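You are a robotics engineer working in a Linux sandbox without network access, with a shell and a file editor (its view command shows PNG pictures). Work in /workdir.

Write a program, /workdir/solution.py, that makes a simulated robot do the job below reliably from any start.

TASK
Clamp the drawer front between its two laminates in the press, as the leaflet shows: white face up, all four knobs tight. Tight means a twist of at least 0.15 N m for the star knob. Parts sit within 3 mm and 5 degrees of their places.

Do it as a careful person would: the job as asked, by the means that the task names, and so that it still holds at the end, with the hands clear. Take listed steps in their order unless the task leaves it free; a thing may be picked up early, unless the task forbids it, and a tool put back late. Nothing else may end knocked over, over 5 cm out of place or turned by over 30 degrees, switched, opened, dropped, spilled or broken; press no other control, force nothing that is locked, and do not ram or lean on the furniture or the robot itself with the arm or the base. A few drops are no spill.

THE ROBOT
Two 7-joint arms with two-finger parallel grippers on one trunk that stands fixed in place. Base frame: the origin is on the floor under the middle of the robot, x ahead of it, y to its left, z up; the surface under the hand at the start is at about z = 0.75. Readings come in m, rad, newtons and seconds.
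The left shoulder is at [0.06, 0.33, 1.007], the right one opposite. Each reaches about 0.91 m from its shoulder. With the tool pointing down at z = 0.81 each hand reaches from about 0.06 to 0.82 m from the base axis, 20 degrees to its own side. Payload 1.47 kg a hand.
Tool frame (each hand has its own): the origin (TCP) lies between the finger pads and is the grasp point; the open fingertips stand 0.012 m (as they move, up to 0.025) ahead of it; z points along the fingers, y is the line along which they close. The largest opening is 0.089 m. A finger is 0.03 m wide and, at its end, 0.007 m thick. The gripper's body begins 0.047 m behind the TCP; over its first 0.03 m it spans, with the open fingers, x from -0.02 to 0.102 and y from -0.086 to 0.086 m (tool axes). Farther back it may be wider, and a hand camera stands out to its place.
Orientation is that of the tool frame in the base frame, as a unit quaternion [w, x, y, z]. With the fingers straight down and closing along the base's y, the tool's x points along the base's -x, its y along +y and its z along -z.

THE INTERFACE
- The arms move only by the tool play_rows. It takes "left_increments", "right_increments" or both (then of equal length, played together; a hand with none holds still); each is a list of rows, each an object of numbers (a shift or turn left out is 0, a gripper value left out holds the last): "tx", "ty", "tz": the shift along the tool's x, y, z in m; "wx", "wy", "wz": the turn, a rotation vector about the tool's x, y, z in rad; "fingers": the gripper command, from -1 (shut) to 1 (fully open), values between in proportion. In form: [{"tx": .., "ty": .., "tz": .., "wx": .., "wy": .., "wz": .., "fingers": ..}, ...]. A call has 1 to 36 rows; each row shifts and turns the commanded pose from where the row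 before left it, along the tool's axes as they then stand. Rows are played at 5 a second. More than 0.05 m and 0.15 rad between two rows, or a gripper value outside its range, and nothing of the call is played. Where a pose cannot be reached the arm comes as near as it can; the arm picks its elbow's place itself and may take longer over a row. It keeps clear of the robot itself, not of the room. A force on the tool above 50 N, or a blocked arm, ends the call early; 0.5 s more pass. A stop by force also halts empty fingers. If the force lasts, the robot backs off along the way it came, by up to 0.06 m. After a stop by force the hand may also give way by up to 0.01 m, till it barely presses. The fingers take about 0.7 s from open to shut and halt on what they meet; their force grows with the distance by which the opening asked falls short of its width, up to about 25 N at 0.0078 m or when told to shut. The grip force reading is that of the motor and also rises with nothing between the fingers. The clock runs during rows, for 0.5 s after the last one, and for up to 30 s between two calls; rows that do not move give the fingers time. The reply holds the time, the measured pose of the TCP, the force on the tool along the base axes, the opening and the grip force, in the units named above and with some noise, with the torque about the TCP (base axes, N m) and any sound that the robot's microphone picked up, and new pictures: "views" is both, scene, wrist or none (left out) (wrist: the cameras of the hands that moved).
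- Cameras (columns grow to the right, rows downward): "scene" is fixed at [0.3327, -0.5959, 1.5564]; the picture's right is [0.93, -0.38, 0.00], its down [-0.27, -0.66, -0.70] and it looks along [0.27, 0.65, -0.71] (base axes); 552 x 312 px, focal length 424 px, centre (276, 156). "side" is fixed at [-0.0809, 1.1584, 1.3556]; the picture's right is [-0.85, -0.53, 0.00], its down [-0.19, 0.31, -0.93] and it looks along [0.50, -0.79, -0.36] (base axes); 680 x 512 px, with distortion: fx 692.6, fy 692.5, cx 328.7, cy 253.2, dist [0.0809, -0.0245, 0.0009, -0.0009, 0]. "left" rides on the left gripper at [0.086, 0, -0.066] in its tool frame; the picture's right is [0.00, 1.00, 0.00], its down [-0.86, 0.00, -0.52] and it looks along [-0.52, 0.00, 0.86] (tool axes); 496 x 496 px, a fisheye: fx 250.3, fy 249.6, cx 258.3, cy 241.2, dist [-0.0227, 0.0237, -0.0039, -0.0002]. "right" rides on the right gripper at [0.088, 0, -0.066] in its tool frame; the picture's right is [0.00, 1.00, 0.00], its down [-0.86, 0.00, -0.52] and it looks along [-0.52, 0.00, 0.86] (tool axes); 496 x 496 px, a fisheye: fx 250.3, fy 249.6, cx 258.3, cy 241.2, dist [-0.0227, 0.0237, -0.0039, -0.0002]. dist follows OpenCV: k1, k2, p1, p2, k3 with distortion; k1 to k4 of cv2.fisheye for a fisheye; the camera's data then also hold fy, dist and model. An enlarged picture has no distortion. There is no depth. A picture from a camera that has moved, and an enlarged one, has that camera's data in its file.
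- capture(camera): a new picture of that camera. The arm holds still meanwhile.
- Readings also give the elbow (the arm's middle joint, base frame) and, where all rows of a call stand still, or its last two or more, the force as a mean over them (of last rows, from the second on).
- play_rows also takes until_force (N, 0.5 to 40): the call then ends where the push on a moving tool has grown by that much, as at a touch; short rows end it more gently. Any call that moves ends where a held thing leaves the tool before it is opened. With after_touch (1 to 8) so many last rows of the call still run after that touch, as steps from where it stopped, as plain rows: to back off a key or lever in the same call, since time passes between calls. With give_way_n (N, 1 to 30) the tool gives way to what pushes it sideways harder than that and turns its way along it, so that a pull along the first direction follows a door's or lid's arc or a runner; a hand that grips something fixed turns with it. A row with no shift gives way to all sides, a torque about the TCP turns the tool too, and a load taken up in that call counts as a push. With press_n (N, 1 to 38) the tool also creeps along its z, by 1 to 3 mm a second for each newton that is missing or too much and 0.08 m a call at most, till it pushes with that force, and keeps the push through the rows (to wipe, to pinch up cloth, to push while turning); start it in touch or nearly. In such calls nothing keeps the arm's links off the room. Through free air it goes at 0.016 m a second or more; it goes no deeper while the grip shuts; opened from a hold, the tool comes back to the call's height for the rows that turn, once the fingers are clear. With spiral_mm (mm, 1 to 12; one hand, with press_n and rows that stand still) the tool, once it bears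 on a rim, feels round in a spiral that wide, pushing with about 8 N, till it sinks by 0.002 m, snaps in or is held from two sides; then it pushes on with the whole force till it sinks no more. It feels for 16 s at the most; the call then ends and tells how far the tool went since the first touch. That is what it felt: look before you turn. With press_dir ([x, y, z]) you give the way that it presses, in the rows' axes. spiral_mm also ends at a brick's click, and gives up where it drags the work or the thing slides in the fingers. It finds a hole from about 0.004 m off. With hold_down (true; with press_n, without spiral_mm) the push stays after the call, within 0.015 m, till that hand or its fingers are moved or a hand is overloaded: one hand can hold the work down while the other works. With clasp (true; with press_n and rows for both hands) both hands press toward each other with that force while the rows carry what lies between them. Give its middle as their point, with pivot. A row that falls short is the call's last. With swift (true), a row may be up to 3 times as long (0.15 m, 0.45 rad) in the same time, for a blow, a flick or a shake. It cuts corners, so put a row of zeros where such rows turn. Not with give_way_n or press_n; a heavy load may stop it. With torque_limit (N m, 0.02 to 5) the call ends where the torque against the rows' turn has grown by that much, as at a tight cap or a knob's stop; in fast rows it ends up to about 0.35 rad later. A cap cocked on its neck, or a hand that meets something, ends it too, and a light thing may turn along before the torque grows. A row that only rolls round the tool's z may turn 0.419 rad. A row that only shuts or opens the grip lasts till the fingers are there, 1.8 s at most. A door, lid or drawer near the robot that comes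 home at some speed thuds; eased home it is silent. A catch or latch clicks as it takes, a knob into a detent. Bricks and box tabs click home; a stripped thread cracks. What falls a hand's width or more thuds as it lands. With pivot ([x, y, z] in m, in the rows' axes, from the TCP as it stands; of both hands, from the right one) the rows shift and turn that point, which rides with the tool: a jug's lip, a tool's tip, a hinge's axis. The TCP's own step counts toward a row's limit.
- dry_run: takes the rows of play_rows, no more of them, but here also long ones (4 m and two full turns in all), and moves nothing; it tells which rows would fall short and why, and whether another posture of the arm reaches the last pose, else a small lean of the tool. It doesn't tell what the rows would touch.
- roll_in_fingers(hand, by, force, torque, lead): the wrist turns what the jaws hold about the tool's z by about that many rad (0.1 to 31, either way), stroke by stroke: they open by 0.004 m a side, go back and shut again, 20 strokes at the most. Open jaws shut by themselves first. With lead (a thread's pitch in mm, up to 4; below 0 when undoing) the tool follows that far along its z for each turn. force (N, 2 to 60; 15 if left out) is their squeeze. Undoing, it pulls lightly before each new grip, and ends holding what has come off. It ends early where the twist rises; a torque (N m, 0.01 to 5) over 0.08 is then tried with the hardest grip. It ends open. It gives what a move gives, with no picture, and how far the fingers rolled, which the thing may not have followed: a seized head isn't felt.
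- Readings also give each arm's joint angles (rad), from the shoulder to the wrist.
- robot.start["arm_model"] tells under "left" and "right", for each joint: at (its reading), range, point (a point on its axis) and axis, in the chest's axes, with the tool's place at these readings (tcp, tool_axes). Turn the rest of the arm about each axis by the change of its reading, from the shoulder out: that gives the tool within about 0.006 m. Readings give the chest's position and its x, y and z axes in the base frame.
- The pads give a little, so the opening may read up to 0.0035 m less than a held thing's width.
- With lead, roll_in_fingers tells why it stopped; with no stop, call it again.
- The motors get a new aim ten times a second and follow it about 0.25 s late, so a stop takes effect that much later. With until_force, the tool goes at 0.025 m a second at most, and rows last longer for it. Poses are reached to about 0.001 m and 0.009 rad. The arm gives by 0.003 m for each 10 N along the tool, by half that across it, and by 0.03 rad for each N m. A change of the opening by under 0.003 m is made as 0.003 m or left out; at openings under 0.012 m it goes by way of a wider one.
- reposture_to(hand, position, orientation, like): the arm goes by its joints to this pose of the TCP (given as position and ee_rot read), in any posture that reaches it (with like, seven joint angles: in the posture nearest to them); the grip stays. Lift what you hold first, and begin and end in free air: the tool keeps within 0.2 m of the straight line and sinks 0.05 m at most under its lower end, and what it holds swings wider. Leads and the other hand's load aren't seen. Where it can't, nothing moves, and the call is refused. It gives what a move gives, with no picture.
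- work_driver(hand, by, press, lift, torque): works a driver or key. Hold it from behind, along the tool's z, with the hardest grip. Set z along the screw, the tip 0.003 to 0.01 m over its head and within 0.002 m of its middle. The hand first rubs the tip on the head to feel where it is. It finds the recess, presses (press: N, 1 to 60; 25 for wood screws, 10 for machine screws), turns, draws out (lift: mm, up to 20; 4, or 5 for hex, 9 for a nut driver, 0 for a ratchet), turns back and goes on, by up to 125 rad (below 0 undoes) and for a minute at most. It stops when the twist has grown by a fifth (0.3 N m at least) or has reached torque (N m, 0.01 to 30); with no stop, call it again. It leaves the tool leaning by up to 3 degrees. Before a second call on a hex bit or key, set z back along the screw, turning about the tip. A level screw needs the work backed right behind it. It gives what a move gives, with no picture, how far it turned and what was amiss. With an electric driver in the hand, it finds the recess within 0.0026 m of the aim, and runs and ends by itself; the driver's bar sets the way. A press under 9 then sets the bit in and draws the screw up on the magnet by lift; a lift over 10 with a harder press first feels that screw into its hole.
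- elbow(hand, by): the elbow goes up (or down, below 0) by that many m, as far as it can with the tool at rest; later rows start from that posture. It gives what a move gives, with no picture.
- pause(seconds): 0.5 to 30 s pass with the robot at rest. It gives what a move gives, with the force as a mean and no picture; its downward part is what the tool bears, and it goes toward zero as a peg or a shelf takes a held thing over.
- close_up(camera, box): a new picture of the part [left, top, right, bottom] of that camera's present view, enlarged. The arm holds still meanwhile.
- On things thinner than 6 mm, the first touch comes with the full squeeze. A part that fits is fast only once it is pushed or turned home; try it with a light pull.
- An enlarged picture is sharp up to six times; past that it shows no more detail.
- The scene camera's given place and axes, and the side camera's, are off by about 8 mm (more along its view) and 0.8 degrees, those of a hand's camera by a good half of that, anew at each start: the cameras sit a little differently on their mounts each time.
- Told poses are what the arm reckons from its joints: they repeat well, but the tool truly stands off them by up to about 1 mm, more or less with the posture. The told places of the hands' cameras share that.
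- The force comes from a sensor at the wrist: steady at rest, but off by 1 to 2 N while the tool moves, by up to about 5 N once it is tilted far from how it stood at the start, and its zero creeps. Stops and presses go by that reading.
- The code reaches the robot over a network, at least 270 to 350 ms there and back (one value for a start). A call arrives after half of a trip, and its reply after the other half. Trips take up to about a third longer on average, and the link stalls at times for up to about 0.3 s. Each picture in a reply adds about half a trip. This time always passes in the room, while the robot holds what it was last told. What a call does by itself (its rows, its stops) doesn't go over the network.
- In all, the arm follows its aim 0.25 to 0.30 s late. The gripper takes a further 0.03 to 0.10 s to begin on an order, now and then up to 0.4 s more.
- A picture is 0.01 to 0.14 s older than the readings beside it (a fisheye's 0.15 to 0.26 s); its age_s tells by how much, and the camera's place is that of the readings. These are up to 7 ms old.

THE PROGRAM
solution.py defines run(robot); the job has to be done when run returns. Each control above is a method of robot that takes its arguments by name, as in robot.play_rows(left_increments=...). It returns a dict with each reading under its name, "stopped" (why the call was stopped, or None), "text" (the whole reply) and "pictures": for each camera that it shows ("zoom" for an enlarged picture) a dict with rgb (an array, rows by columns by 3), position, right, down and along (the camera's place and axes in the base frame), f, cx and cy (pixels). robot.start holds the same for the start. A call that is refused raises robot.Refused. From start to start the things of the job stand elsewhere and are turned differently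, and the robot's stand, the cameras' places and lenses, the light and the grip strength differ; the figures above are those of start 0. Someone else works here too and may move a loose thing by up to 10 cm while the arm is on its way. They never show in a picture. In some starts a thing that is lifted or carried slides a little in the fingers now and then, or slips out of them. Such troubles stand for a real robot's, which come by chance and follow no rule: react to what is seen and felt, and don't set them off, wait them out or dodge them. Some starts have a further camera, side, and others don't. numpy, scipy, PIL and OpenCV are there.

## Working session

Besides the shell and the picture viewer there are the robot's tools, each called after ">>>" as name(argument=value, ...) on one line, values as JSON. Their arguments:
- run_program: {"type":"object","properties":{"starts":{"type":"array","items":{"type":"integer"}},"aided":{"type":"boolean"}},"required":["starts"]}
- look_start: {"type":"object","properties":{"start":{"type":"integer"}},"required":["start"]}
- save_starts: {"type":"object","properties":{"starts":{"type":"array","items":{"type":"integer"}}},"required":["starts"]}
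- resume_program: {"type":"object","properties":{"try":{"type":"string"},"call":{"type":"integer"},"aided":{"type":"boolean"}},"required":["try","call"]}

Start 0 reads:
t: 0.0
left_position: [0.4522, 0.2094, 1.035]
left_ee_rot: [0.002, 0.0, 1.0, -0.001]
left_force: [0.0, 0.0, 0.0]
left_ft_torque: [0.0, 0.0, 0.0]
left_width: 0.0888
left_grasp_force: 0.0
left_joint angles: [1.267, -0.37, -0.831, 2.084, -0.279, 1.321, -2.599]
left_elbow: [0.0749, 0.4109, 1.2929]
right_position: [0.4117, -0.2121, 1.0191]
right_ee_rot: [0.0, 0.001, 1.0, 0.0]
right_force: [0.0, 0.0, 0.0]
right_ft_torque: [0.0, 0.0, 0.0]
right_width: 0.0888
right_grasp_force: 0.0
right_joint angles: [1.374, -0.595, -0.84, 2.229, -0.44, 1.36, -2.414]
right_elbow: [0.072, -0.47, 1.2691]
chest position: [-0.0001, -0.0001, 1.007]
chest axes: [[1.0, -0.0002, 0.0], [0.0002, 1.0, 0.0], [0.0, 0.0, 1.0]]
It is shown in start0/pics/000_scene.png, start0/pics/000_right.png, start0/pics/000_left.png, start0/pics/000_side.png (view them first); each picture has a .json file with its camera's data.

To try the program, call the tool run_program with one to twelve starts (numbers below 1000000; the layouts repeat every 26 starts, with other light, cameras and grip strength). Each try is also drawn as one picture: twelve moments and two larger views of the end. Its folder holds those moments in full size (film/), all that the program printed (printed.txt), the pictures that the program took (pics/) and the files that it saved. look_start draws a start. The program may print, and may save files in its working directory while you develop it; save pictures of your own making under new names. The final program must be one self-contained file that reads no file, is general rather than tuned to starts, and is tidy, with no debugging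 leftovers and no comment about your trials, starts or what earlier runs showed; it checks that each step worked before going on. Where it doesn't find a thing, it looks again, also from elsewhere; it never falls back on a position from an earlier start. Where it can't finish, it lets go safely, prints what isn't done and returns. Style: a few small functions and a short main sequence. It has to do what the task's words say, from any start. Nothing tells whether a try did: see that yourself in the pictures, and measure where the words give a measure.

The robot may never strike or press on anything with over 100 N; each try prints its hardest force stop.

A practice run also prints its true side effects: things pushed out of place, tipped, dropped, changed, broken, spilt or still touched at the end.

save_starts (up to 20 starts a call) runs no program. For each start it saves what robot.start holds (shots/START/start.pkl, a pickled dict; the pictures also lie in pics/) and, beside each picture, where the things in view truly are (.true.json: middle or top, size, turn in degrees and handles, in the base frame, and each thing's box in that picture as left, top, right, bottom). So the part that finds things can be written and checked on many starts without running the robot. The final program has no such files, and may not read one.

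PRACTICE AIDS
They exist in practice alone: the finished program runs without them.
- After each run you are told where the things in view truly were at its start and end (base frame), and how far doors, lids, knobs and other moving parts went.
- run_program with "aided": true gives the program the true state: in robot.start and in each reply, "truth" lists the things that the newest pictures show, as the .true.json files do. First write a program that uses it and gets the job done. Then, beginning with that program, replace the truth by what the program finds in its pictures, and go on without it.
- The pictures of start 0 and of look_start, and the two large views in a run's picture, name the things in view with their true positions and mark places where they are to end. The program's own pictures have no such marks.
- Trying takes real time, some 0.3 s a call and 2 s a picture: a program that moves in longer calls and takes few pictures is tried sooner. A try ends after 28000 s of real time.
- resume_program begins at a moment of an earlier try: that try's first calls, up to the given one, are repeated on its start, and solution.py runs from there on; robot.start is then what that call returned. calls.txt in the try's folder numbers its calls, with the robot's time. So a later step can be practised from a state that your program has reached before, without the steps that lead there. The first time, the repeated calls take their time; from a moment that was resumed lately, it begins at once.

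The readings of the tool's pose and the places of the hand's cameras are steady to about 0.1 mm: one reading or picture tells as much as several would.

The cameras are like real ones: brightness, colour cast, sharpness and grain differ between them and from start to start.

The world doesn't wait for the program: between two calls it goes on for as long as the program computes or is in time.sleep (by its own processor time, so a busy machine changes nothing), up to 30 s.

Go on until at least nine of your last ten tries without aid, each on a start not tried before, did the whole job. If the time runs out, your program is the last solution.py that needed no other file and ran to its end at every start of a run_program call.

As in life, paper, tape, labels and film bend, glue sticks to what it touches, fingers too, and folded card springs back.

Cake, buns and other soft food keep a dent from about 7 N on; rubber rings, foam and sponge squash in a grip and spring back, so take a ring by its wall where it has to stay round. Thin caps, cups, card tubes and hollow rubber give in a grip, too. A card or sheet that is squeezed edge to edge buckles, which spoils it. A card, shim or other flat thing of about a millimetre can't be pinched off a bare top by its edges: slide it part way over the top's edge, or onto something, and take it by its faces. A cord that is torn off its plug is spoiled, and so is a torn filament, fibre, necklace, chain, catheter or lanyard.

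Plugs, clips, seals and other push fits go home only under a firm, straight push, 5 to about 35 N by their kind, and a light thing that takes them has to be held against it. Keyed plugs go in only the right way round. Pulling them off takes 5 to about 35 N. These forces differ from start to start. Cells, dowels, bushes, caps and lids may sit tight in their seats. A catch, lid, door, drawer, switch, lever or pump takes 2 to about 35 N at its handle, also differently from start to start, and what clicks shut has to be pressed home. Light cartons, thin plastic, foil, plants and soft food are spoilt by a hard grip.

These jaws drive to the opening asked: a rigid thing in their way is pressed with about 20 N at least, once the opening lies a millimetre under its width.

```bash
cd /workdir; ls -laR . | head -50; cat start0/pics/*.json; nproc; free -g; python3 -V
```

```text
.:
total 16
drwxr-xr-x  4 agent agent 4096 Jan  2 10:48 .
drwxr-xr-x 22 root  root  4096 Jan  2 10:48 ..
drwxr-xr-x  2 agent agent 4096 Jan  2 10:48 pics
drwxr-xr-x  3 agent agent 4096 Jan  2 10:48 start0

./pics:
total 8
drwxr-xr-x 2 agent agent 4096 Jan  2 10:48 .
drwxr-xr-x 4 agent agent 4096 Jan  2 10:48 ..

./start0:
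total 12
drwxr-xr-x 3 agent agent 4096 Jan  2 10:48 .
drwxr-xr-x 4 agent agent 4096 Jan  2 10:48 ..
drwxr-xr-x 2 agent agent 4096 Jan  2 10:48 pics

./start0/pics:
total 1396
drwxr-xr-x 2 agent agent   4096 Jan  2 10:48 .
drwxr-xr-x 3 agent agent   4096 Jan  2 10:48 ..
-rw-r--r-- 1 agent agent    273 Jan  1  1970 000_left.json
-rw-r--r-- 1 agent agent 319568 Jan  1  1970 000_left.png
-rw-r--r-- 1 agent agent    275 Jan  1  1970 000_right.json
-rw-r--r-- 1 agent agent 316731 Jan  1  1970 000_right.png
-rw-r--r-- 1 agent agent    198 Jan  1  1970 000_scene.json
-rw-r--r-- 1 agent agent 271955 Jan  1  1970 000_scene.png
-rw-r--r-- 1 agent agent    278 Jan  1  1970 000_side.json
-rw-r--r-- 1 agent agent 486493 Jan  1  1970 000_side.png
{"position": [0.3664, 0.209, 1.1008], "right": [-0.0015, 1.0, -0.0022], "down": [0.8541, 0.0025, 0.5203], "along": [0.5203, -0.0011, -0.854], "f": 250.3, "cx": 258.3, "cy": 241.2, "fy": 249.6, "dist": [-0.0227, 0.0237, -0.0039, -0.0002], "model": "fisheye", "age_s": 0.237}{"position": [0.3246, -0.2114, 1.0854], "right": [0.0004, 1.0, -0.0001], "down": [0.8554, -0.0003, 0.5178], "along": [0.5178, -0.0002, -0.8554], "f": 250.3, "cx": 258.3, "cy": 241.2, "fy": 249.6, "dist": [-0.0227, 0.0237, -0.0039, -0.0002], "model": "fisheye", "age_s": 0.24}{"position": [0.3327, -0.5959, 1.5564], "right": [0.9259, -0.3778, 0.0], "down": [-0.2682, -0.6573, -0.7043], "along": [0.2661, 0.6521, -0.7099], "f": 423.5, "cx": 276.0, "cy": 156.0, "age_s": 0.08}{"position": [-0.0809, 1.1584, 1.3556], "right": [-0.8454, -0.5341, 0.0], "down": [-0.1944, 0.3077, -0.9314], "along": [0.4975, -0.7874, -0.364], "f": 692.6, "cx": 328.7, "cy": 253.2, "fy": 692.5, "dist": [0.0809, -0.0245, 0.0009, -0.0009, 0], "model": "radial", "age_s": 0.099}2
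               total        used        free      shared  buff/cache   available
Mem:               3           0           3           0           0           3
Swap:              0           0           0
Python 3.13.15
```

View /workdir/start0/pics/000_scene.png

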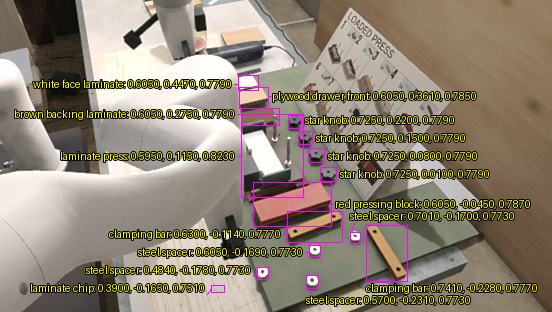

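View /workdir/start0/pics/000_side.png

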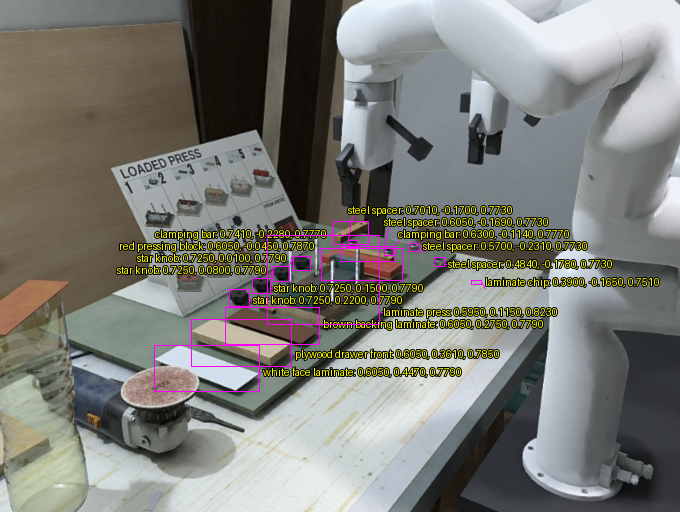

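View /workdir/start0/pics/000_left.png

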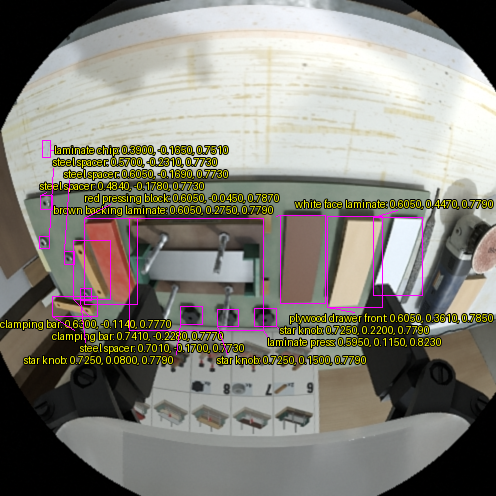

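View /workdir/start0/pics/000_right.png

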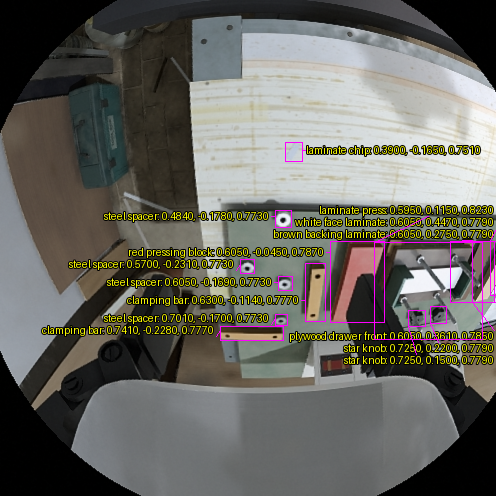

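>>> save_starts(starts=[0,1,2,3,4,5,6,7,8,9,10,11,12])

```text
shots/0: start.pkl, pics/000_scene.true.json, pics/000_right.true.json, pics/000_left.true.json, pics/000_side.true.json
shots/1: start.pkl, pics/000_scene.true.json, pics/000_right.true.json, pics/000_left.true.json, pics/000_side.true.json
shots/2: start.pkl, pics/000_scene.true.json, pics/000_right.true.json, pics/000_left.true.json, pics/000_side.true.json
shots/3: start.pkl, pics/000_scene.true.json, pics/000_right.true.json, pics/000_left.true.json, pics/000_side.true.json
shots/4: start.pkl, pics/000_scene.true.json, pics/000_right.true.json, pics/000_left.true.json, pics/000_side.true.json
shots/5: start.pkl, pics/000_scene.true.json, pics/000_right.true.json, pics/000_left.true.json, pics/000_side.true.json
shots/6: start.pkl, pics/000_scene.true.json, pics/000_right.true.json, pics/000_left.true.json, pics/000_side.true.json
shots/7: start.pkl, pics/000_scene.true.json, pics/000_right.true.json, pics/000_left.true.json, pics/000_side.true.json
shots/8: start.pkl, pics/000_scene.true.json, pics/000_right.true.json, pics/000_left.true.json, pics/000_side.true.json
shots/9: start.pkl, pics/000_scene.true.json, pics/000_right.true.json, pics/000_left.true.json, pics/000_side.true.json
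shots/10: start.pkl, pics/000_scene.true.json, pics/000_right.true.json, pics/000_left.true.json, pics/000_side.true.json
shots/11: start.pkl, pics/000_scene.true.json, pics/000_right.true.json, pics/000_left.true.json, pics/000_side.true.json
shots/12: start.pkl, pics/000_scene.true.json, pics/000_right.true.json, pics/000_left.true.json, pics/000_side.true.json
```

```bash
cd /workdir; ls -R shots/0; cat shots/0/pics/000_side.true.json; echo; python3 -c "
import pickle
d=pickle.load(open('shots/0/start.pkl','rb'))
for k,v in d.items():
    if k=='pictures':
        for c,p in v.items(): print(c,{a:(b if a!='rgb' else b.shape) for a,b in p.items()})
    else: print(k,':',v)
"
```

```text
shots/0:
pics
start.pkl

shots/0/pics:
000_left.json
000_left.png
000_left.true.json
000_right.json
000_right.png
000_right.true.json
000_scene.json
000_scene.png
000_scene.true.json
000_side.json
000_side.png
000_side.true.json
{"time_s": 0.0, "things": [{"name": "brown backing laminate", "centre": [0.605, 0.275, 0.779], "size": [0.17, 0.056, 0.002], "yaw": 0.0, "tilt": 0, "foot_top_z": [0.778, 0.779], "box": [225, 307, 319, 344]}, {"name": "plywood drawer front", "centre": [0.605, 0.361, 0.785], "size": [0.17, 0.056, 0.015], "yaw": 0.0, "tilt": 0, "foot_top_z": [0.778, 0.793], "box": [191, 319, 291, 366]}, {"name": "white face laminate", "centre": [0.605, 0.447, 0.779], "size": [0.17, 0.056, 0.002], "yaw": 0.0, "tilt": 0, "foot_top_z": [0.778, 0.779], "box": [154, 345, 259, 391]}, {"name": "red pressing block", "centre": [0.605, -0.045, 0.787], "size": [0.17, 0.056, 0.018], "yaw": 0.0, "tilt": 0, "foot_top_z": [0.778, 0.796], "box": [321, 248, 402, 280]}, {"name": "clamping bar", "centre": [0.63, -0.114, 0.777], "size": [0.126, 0.022, 0.018], "yaw": -177.0, "tilt": 0, "foot_top_z":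 [0.768, 0.786], "box": [340, 246, 394, 261]}, {"name": "clamping bar", "centre": [0.741, -0.228, 0.777], "size": [0.126, 0.022, 0.018], "yaw": -92.0, "tilt": 0, "foot_top_z": [0.768, 0.786], "box": [333, 221, 368, 244]}, {"name": "steel spacer", "centre": [0.484, -0.178, 0.773], "size": [0.022, 0.022, 0.01], "yaw": -32.0, "tilt": 0, "foot_top_z": [0.768, 0.778], "box": [434, 257, 444, 266]}, {"name": "steel spacer", "centre": [0.605, -0.169, 0.773], "size": [0.022, 0.022, 0.01], "yaw": -76.0, "tilt": 0, "foot_top_z": [0.768, 0.778], "box": [384, 248, 393, 255]}, {"name": "steel spacer", "centre": [0.57, -0.231, 0.773], "size": [0.022, 0.022, 0.01], "yaw": -142.0, "tilt": 0, "foot_top_z": [0.768, 0.778], "box": [409, 243, 419, 251]}, {"name": "steel spacer", "centre": [0.701, -0.17, 0.773], "size": [0.022, 0.022, 0.01], "yaw": 70.0, "tilt": 0, "foot_top_z": [0.768, 0.778], "box": [348, 240, 357, 247]}, {"name": "star knob", "centre": [0.725, 0.22, 0.779], "size": [0.038, 0.038, 0.022], "yaw": -90.0, "tilt": 0, "foot_top_z": [0.768, 0.79], "box": [229, 289, 249, 306]}, {"name": "star knob", "centre": [0.725, 0.15, 0.779], "size": [0.038, 0.038, 0.022], "yaw": -90.0, "tilt": 0, "foot_top_z": [0.768, 0.79], "box": [252, 278, 270, 293]}, {"name": "star knob", "centre": [0.725, 0.08, 0.779], "size": [0.038, 0.038, 0.022], "yaw": -90.0, "tilt": 0, "foot_top_z": [0.768, 0.79], "box": [273, 266, 289, 281]}, {"name": "star knob", "centre": [0.725, 0.01, 0.779], "size": [0.038, 0.038, 0.022], "yaw": -90.0, "tilt": 0, "foot_top_z": [0.768, 0.79], "box": [293, 256, 310, 270]}, {"name": "laminate chip", "centre": [0.39, -0.165, 0.751], "size": [0.025, 0.01, 0.001], "yaw": -30.0, "tilt": 0, "foot_top_z": [0.75, 0.751], "box": [471, 280, 481, 284]}, {"name": "laminate press", "centre":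 [0.595, 0.115, 0.823], "size": [0.2, 0.132, 0.11], "yaw": -90.0, "tilt": 0, "foot_top_z": [0.768, 0.878], "box": [267, 235, 379, 324]}]}
stopped : None
text : t: 0.0
left_position: [0.4522, 0.2094, 1.035]
left_ee_rot: [0.002, 0.0, 1.0, -0.001]
left_force: [0.0, 0.0, 0.0]
left_ft_torque: [0.0, 0.0, 0.0]
left_width: 0.0888
left_grasp_force: 0.0
left_joint angles: [1.267, -0.37, -0.831, 2.084, -0.279, 1.321, -2.599]
left_elbow: [0.0749, 0.4109, 1.2929]
right_position: [0.4117, -0.2121, 1.0191]
right_ee_rot: [0.0, 0.001, 1.0, 0.0]
right_force: [0.0, 0.0, 0.0]
right_ft_torque: [0.0, 0.0, 0.0]
right_width: 0.0888
right_grasp_force: 0.0
right_joint angles: [1.374, -0.595, -0.84, 2.229, -0.44, 1.36, -2.414]
right_elbow: [0.072, -0.47, 1.2691]
chest position: [-0.0001, -0.0001, 1.007]
chest axes: [[1.0, -0.0002, 0.0], [0.0002, 1.0, 0.0], [0.0, 0.0, 1.0]]
t : 0.0
left_position : [0.4522, 0.2094, 1.035]
left_ee_rot : [0.002, 0.0, 1.0, -0.001]
left_force : [0.0, 0.0, 0.0]
left_ft_torque : [0.0, 0.0, 0.0]
left_width : 0.0888
left_grasp_force : 0.0
left_joint angles : [1.267, -0.37, -0.831, 2.084, -0.279, 1.321, -2.599]
left_elbow : [0.0749, 0.4109, 1.2929]
right_position : [0.4117, -0.2121, 1.0191]
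right_ee_rot : [0.0, 0.001, 1.0, 0.0]
right_force : [0.0, 0.0, 0.0]
right_ft_torque : [0.0, 0.0, 0.0]
right_width : 0.0888
right_grasp_force : 0.0
right_joint angles : [1.374, -0.595, -0.84, 2.229, -0.44, 1.36, -2.414]
right_elbow : [0.072, -0.47, 1.2691]
chest position : [-0.0001, -0.0001, 1.007]
chest axes : [[1.0, -0.0002, 0.0], [0.0002, 1.0, 0.0], [0.0, 0.0, 1.0]]
scene {'position': array([ 0.3327, -0.5959,  1.5564]), 'right': array([ 0.9259, -0.3778,  0.    ]), 'down': array([-0.2682, -0.6573, -0.7043]), 'along': array([ 0.2661,  0.6521, -0.7099]), 'f': 423.5, 'cx': 276.0, 'cy': 156.0, 'age_s': 0.08, 'rgb': (312, 552, 3)}
right {'position': array([ 0.3246, -0.2114,  1.0854]), 'right': array([ 4.e-04,  1.e+00, -1.e-04]), 'down': array([ 8.554e-01, -3.000e-04,  5.178e-01]), 'along': array([ 5.178e-01, -2.000e-04, -8.554e-01]), 'f': 250.3, 'cx': 258.3, 'cy': 241.2, 'fy': 249.6, 'dist': array([-0.0227,  0.0237, -0.0039, -0.0002]), 'model': 'fisheye', 'age_s': 0.24, 'rgb': (496, 496, 3)}
left {'position': array([0.3664, 0.209 , 1.1008]), 'right': array([-0.0015,  1.    , -0.0022]), 'down': array([0.8541, 0.0025, 0.5203]), 'along': array([ 0.5203, -0.0011, -0.854 ]), 'f': 250.3, 'cx': 258.3, 'cy': 241.2, 'fy': 249.6, 'dist': array([-0.0227,  0.0237, -0.0039, -0.0002]), 'model': 'fisheye', 'age_s': 0.237, 'rgb': (496, 496, 3)}
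side {'position': array([-0.0809,  1.1584,  1.3556]), 'right': array([-0.8454, -0.5341,  0.    ]), 'down': array([-0.1944,  0.3077, -0.9314]), 'along': array([ 0.4975, -0.7874, -0.364 ]), 'f': 692.6, 'cx': 328.7, 'cy': 253.2, 'fy': 692.5, 'dist': array([ 0.0809, -0.0245,  0.0009, -0.0009,  0.    ]), 'model': 'radial', 'age_s': 0.099, 'rgb': (512, 680, 3)}
arm_model : {'left': {'at': [1.26746, -0.37071, -0.83043, 2.08305, -0.27943, 1.32139, -2.59932], 'range': [[-3.05433, 3.05433], [-2.02458, 2.05949], [-3.05433, 3.05433], [-0.05236, 3.15905], [-3.05433, 3.05433], [-1.65806, 3.10669], [-3.05433, 3.05433]], 'point': [[0.06, 0.33, 0.0], [0.06, 0.33, 0.0], [0.0283, 0.4313, 0.2731], [0.0751, 0.4114, 0.2859], [0.3863, 0.249, 0.2746], [0.3863, 0.249, 0.2746], [0.4516, 0.2096, 0.1779]], 'axis': [[0.0, 0.0, -1.0], [0.9543, 0.2987, 0.0], [0.1082, -0.3458, -0.9321], [0.4383, 0.8581, -0.2674], [-0.8308, 0.5003, 0.2439], [0.5159, 0.8567, 0.0], [-0.0026, 0.0016, 1.0]], 'slides': [False, False, False, False, False, False, False], 'tcp': [0.452, 0.2093, 0.0281], 'tool_axes': [[-1.0, -0.0002, -0.0026], [-0.0002, 1.0, -0.0016], [0.0026, -0.0016, -1.0]]}, 'right': {'at': [1.37392, -0.59533, -0.83985, 2.22809, -0.44052, 1.35944, -2.41309], 'range': [[-3.05433, 3.05433], [-2.02458, 2.05949], [-3.05433, 3.05433], [-0.05236, 3.15905], [-3.05433, 3.05433], [-1.65806, 3.10669], [-3.05433, 3.05433]], 'point': [[0.06, -0.33, 0.0], [0.06, -0.33, 0.0], [0.0279, -0.4911, 0.2426], [0.0719, -0.4703, 0.2622], [0.3551, -0.2627, 0.259], [0.3551, -0.2627, 0.259], [0.4118, -0.2121, 0.162]], 'axis': [[0.0, 0.0, 1.0], [-0.9807, 0.1956, 0.0], [-0.1097, -0.55, 0.828], [-0.5341, 0.7351, 0.4175], [0.7306, 0.6499, -0.2095], [-0.6645, 0.7473, 0.0007], [-0.0002, 0.0007, -1.0]], 'slides': [False, False, False, False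, False, False, False], 'tcp': [0.4118, -0.212, 0.0122], 'tool_axes': [[-1.0, 0.0016, 0.0002], [0.0016, 1.0, 0.0007], [-0.0002, 0.0007, -1.0]]}}
```

>>> save_starts(starts=[13,14,15,16,17,18,19,20,21,22,23,24,25])

```text
shots/13: start.pkl, pics/000_scene.true.json, pics/000_right.true.json, pics/000_left.true.json, pics/000_side.true.json
shots/14: start.pkl, pics/000_scene.true.json, pics/000_right.true.json, pics/000_left.true.json, pics/000_side.true.json
shots/15: start.pkl, pics/000_scene.true.json, pics/000_right.true.json, pics/000_left.true.json, pics/000_side.true.json
shots/16: start.pkl, pics/000_scene.true.json, pics/000_right.true.json, pics/000_left.true.json, pics/000_side.true.json
shots/17: start.pkl, pics/000_scene.true.json, pics/000_right.true.json, pics/000_left.true.json, pics/000_side.true.json
shots/18: start.pkl, pics/000_scene.true.json, pics/000_right.true.json, pics/000_left.true.json, pics/000_side.true.json
shots/19: start.pkl, pics/000_scene.true.json, pics/000_right.true.json, pics/000_left.true.json, pics/000_side.true.json
shots/20: start.pkl, pics/000_scene.true.json, pics/000_right.true.json, pics/000_left.true.json, pics/000_side.true.json
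shots/21: start.pkl, pics/000_scene.true.json, pics/000_right.true.json, pics/000_left.true.json, pics/000_side.true.json
shots/22: start.pkl, pics/000_scene.true.json, pics/000_right.true.json, pics/000_left.true.json, pics/000_side.true.json
shots/23: start.pkl, pics/000_scene.true.json, pics/000_right.true.json, pics/000_left.true.json, pics/000_side.true.json
shots/24: start.pkl, pics/000_scene.true.json, pics/000_right.true.json, pics/000_left.true.json, pics/000_side.true.json
shots/25: start.pkl, pics/000_scene.true.json, pics/000_right.true.json, pics/000_left.true.json, pics/000_side.true.json
```

```bash
cd /workdir; mkdir -p dev v; cat > dev/mont.py <<'E'
import sys, cv2, numpy as np
def mont(files, out, cols=3, scale=1.0, labels=None):
    ims=[cv2.imread(f) if isinstance(f,str) else f for f in files]
    ims=[cv2.resize(i,None,fx=scale,fy=scale,interpolation=cv2.INTER_AREA if scale<1 else cv2.INTER_CUBIC) for i in ims]
    h=max(i.shape[0] for i in ims); w=max(i.shape[1] for i in ims)
    rows=(len(ims)+cols-1)//cols
    M=np.zeros((rows*h,cols*w,3),np.uint8)
    for k,i in enumerate(ims):
        r,c=divmod(k,cols); M[r*h:r*h+i.shape[0],c*w:c*w+i.shape[1]]=i
        t=labels[k] if labels else (files[k][-22:] if isinstance(files[k],str) else str(k))
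        cv2.putText(M,t,(c*w+3,r*h+14),0,0.45,(0,255,255),1)
    cv2.imwrite(out,M)
if __name__=='__main__':
    mont(sys.argv[4:],sys.argv[1],int(sys.argv[2]),float(sys.argv[3]))
E
python3 dev/mont.py v/m1.png 3 1 $(for i in 0 1 2 3 4 5 6 7 8 9 10 11; do echo shots/$i/pics/000_scene.png; done)
cat > dev/tr.py <<'E'
import json,glob,pickle
for s in range(26):
    th={}
    for f in glob.glob(f'shots/{s}/pics/*.true.json'):
        for t in json.load(open(f))['things']:
            th[(t['name'],tuple(t['centre']))]=t
    d=pickle.load(open(f'shots/{s}/start.pkl','rb'))
    print('==',s,d['left_position'],d['right_position'],list(d['pictures']))
    by={}
    for (n,c),t in sorted(th.items()):
        by.setdefault(n,[]).append(t)
    for n,l in by.items():
        print('  ',n,l[0]['size'],' '.join(f"({t['centre'][0]},{t['centre'][1]},{t['centre'][2]};{t['yaw']:.0f})" for t in l))
E
python3 dev/tr.py | head -90
```

```text
== 0 [0.4522, 0.2094, 1.035] [0.4117, -0.2121, 1.0191] ['scene', 'right', 'left', 'side']
   brown backing laminate [0.17, 0.056, 0.002] (0.605,0.275,0.779;0)
   clamping bar [0.126, 0.022, 0.018] (0.63,-0.114,0.777;-177) (0.741,-0.228,0.777;-92)
   laminate chip [0.025, 0.01, 0.001] (0.39,-0.165,0.751;-30)
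   laminate press [0.2, 0.132, 0.11] (0.595,0.115,0.823;-90)
   plywood drawer front [0.17, 0.056, 0.015] (0.605,0.361,0.785;0)
   red pressing block [0.17, 0.056, 0.018] (0.605,-0.045,0.787;0)
   star knob [0.038, 0.038, 0.022] (0.725,0.01,0.779;-90) (0.725,0.08,0.779;-90) (0.725,0.15,0.779;-90) (0.725,0.22,0.779;-90)
   steel spacer [0.022, 0.022, 0.01] (0.484,-0.178,0.773;-32) (0.57,-0.231,0.773;-142) (0.605,-0.169,0.773;-76) (0.701,-0.17,0.773;70)
   white face laminate [0.17, 0.056, 0.002] (0.605,0.447,0.779;0)
== 1 [0.4463, 0.1214, 1.0261] [0.4252, -0.1811, 1.0355] ['scene', 'right', 'left', 'side']
   brown backing laminate [0.17, 0.056, 0.002] (0.605,0.225,0.779;0)
   clamping bar [0.126, 0.022, 0.018] (0.605,-0.221,0.777;0) (0.692,-0.165,0.777;-173)
   laminate chip [0.025, 0.01, 0.001] (0.39,-0.215,0.751;-30)
   laminate press [0.2, 0.132, 0.11] (0.595,0.065,0.823;-90)
   plywood drawer front [0.17, 0.056, 0.015] (0.605,0.311,0.785;0)
   red pressing block [0.17, 0.056, 0.018] (0.605,-0.095,0.787;0)
   star knob [0.038, 0.038, 0.022] (0.725,-0.04,0.779;-90) (0.725,0.03,0.779;-90) (0.725,0.1,0.779;-90) (0.725,0.17,0.779;-90)
   steel spacer [0.022, 0.022, 0.01] (0.479,-0.222,0.773;2) (0.64,-0.266,0.773;123) (0.679,-0.336,0.755;-22) (0.8,-0.197,0.773;-157)
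   white face laminate [0.17, 0.056, 0.002] (0.605,0.397,0.779;0)
== 2 [0.4366, 0.1532, 1.0661] [0.4115, -0.2122, 1.0364] ['scene', 'right', 'left', 'side']
   brown backing laminate [0.17, 0.056, 0.002] (0.605,0.275,0.779;0)
   clamping bar [0.126, 0.022, 0.018] (0.605,-0.171,0.777;0) (0.605,-0.117,0.777;0)
   laminate chip [0.025, 0.01, 0.001] (0.39,-0.165,0.751;-30)
   laminate press [0.2, 0.132, 0.11] (0.595,0.115,0.823;-90)
   plywood drawer front [0.17, 0.056, 0.015] (0.605,0.361,0.785;0)
   red pressing block [0.17, 0.056, 0.018] (0.605,-0.045,0.787;0)
   star knob [0.038, 0.038, 0.022] (0.709,0.086,0.779;147) (0.725,0.01,0.779;-90) (0.725,0.15,0.779;-90) (0.725,0.22,0.779;-90)
   steel spacer [0.022, 0.022, 0.01] (0.528,-0.271,0.755;31) (0.62,-0.217,0.773;2) (0.712,-0.169,0.773;151) (0.792,-0.196,0.773;-163)
   white face laminate [0.17, 0.056, 0.002] (0.605,0.447,0.779;0)
== 3 [0.4629, 0.2266, 1.029] [0.4191, -0.1962, 1.0879] ['scene', 'right', 'left', 'side']
   brown backing laminate [0.17, 0.056, 0.002] (0.605,0.275,0.779;0)
   clamping bar [0.126, 0.022, 0.018] (0.605,-0.117,0.777;0) (0.703,-0.181,0.777;173)
   laminate chip [0.025, 0.01, 0.001] (0.39,-0.165,0.751;-30)
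   laminate press [0.2, 0.132, 0.11] (0.595,0.115,0.823;-90)
   plywood drawer front [0.17, 0.056, 0.015] (0.605,0.361,0.785;0)
   red pressing block [0.17, 0.056, 0.018] (0.605,-0.045,0.787;0)
   star knob [0.038, 0.038, 0.022] (0.725,0.01,0.779;-90) (0.725,0.08,0.779;-90) (0.725,0.15,0.779;-90) (0.725,0.22,0.779;-90)
   steel spacer [0.022, 0.022, 0.01] (0.486,-0.201,0.773;88) (0.595,-0.16,0.773;141) (0.674,-0.251,0.773;-37) (0.755,-0.23,0.773;-3)
   white face laminate [0.17, 0.056, 0.002] (0.605,0.447,0.779;0)
== 4 [0.3785, 0.1006, 1.0648] [0.3642, -0.1437, 1.0834] ['scene', 'right', 'left', 'side']
   brown backing laminate [0.17, 0.056, 0.002] (0.605,0.225,0.779;0)
   clamping bar [0.126, 0.022, 0.018] (0.605,-0.167,0.777;0) (0.754,-0.232,0.777;-6)
   laminate chip [0.025, 0.01, 0.001] (0.39,-0.215,0.751;-30)
   laminate press [0.2, 0.132, 0.11] (0.595,0.065,0.823;-90)
   plywood drawer front [0.17, 0.056, 0.015] (0.605,0.311,0.785;0)
   red pressing block [0.17, 0.056, 0.018] (0.605,-0.095,0.787;0)
   star knob [0.038, 0.038, 0.022] (0.725,-0.04,0.779;-90) (0.725,0.03,0.779;-90) (0.725,0.1,0.779;-90) (0.725,0.17,0.779;-90)
   steel spacer [0.022, 0.022, 0.01] (0.535,-0.23,0.773;127) (0.577,-0.21,0.773;-168) (0.603,-0.266,0.773;-67) (0.628,-0.339,0.755;82)
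   white face laminate [0.17, 0.056, 0.002] (0.605,0.397,0.779;0)
== 5 [0.3667, 0.1374, 1.1078] [0.4154, -0.2028, 1.0499] ['scene', 'right', 'left', 'side']
   brown backing laminate [0.17, 0.056, 0.002] (0.605,0.275,0.779;0)
   clamping bar [0.126, 0.022, 0.018] (0.605,-0.117,0.777;0) (0.77,-0.203,0.777;-44)
   laminate chip [0.025, 0.01, 0.001] (0.39,-0.165,0.751;-30)
   laminate press [0.2, 0.132, 0.11] (0.595,0.115,0.823;-90)
   plywood drawer front [0.17, 0.056, 0.015] (0.605,0.361,0.785;0)
   red pressing block [0.17, 0.056, 0.018] (0.605,-0.045,0.787;0)
   star knob [0.038, 0.038, 0.022] (0.705,0.078,0.779;79) (0.725,0.01,0.779;-90) (0.725,0.15,0.779;-90) (0.725,0.22,0.779;-90)
   steel spacer [0.022, 0.022, 0.01] (0.456,-0.187,0.755;-177) (0.58,-0.181,0.773;-64) (0.611,-0.227,0.773;-36) (0.683,-0.198,0.773;-54)
   white face laminate [0.17, 0.056, 0.002] (0.605,0.447,0.779;0)
== 6 [0.4411, 0.1397, 1.0594] [0.431, -0.1684, 1.0348] ['scene', 'right', 'left', 'side']
   brown backing laminate [0.17, 0.056, 0.002] (0.605,0.275,0.779;0)
   clamping bar [0.126, 0.022, 0.018] (0.605,-0.171,0.777;0) (0.605,-0.117,0.777;0)
   laminate chip [0.025, 0.01, 0.001] (0.39,-0.165,0.751;-30)
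   laminate press [0.2, 0.132, 0.11] (0.595,0.115,0.823;-90)
   plywood drawer front [0.17, 0.056, 0.015] (0.605,0.361,0.785;0)
   red pressing block [0.17, 0.056, 0.018] (0.605,-0.045,0.787;0)
   star knob [0.038, 0.038, 0.022] (0.714,0.023,0.779;2) (0.725,0.08,0.779;-90) (0.725,0.15,0.779;-90) (0.725,0.22,0.779;-90)
   steel spacer [0.022, 0.022, 0.01] (0.54,-0.27,0.755;-36) (0.68,-0.23,0.773;111) (0.739,-0.273,0.76;-9) (0.788,-0.225,0.773;-13)
   white face laminate [0.17, 0.056, 0.002] (0.605,0.447,0.779;0)
== 7 [0.3466, 0.1815, 1.115] [0.4116, -0.2106, 1.0801] ['scene', 'right', 'left', 'side']
   brown backing laminate [0.17, 0.056, 0.002] (0.605,0.275,0.779;0)
   clamping bar [0.126, 0.022, 0.018] (0.605,-0.171,0.777;0) (0.605,-0.117,0.777;0)
   laminate chip [0.025, 0.01, 0.001] (0.39,-0.165,0.751;-30)
   laminate press [0.2, 0.132, 0.11] (0.595,0.115,0.823;-90)
   plywood drawer front [0.17, 0.056, 0.015] (0.605,0.361,0.785;0)
   red pressing block [0.17, 0.056, 0.018] (0.605,-0.045,0.787;0)
   star knob [0.038, 0.038, 0.022] (0.725,0.01,0.779;-90) (0.725,0.08,0.779;-90) (0.725,0.15,0.779;-90) (0.725,0.22,0.779;-90)
   steel spacer [0.022, 0.022, 0.01] (0.442,-0.158,0.755;24) (0.602,-0.23,0.773;-179) (0.724,-0.252,0.773;-159) (0.791,-0.192,0.773;-156)
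   white face laminate [0.17, 0.056, 0.002] (0.605,0.447,0.779;0)
== 8 [0.4441, 0.1318, 1.0165] [0.4106, -0.2137, 1.043] ['scene', 'right', 'left', 'side']
   brown backing laminate [0.17, 0.056, 0.002] (0.605,0.275,0.779;0)
   clamping bar [0.126, 0.022, 0.018] (0.605,-0.171,0.777;0) (0.605,-0.117,0.777;0)
   laminate chip [0.025, 0.01, 0.001] (0.39,-0.165,0.751;-30)
   laminate press [0.2, 0.132, 0.11] (0.595,0.115,0.823;-90)
   plywood drawer front [0.17, 0.056, 0.015] (0.605,0.361,0.785;0)
   red pressing block [0.17, 0.056, 0.018] (0.605,-0.045,0.787;0)
   star knob [0.038, 0.038, 0.022] (0.725,0.01,0.779;-90) (0.725,0.08,0.779;-90) (0.725,0.15,0.779;-90) (0.725,0.22,0.779;-90)
   steel spacer [0.022, 0.022, 0.01] (0.572,-0.276,0.76;178) (0.654,-0.274,0.76;-11) (0.715,-0.217,0.773;28) (0.715,-0.156,0.773;123)
   white face laminate [0.17, 0.056, 0.002] (0.605,0.447,0.779;0)Traceback (most recent call last):
  File "/workdir/dev/tr.py", line 13, in <module>
    print('  ',n,l[0]['size'],' '.join(f"({t['centre'][0]},{t['centre'][1]},{t['centre'][2]};{t['yaw']:.0f})" for t in l))
    ~~~~~^^^^^^^^^^^^^^^^^^^^^^^^^^^^^^^^^^^^^^^^^^^^^^^^^^^^^^^^^^^^^^^^^^^^^^^^^^^^^^^^^^^^^^^^^^^^^^^^^^^^^^^^^^^^^^^^^
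BrokenPipeError: [Errno 32] Broken pipe
```

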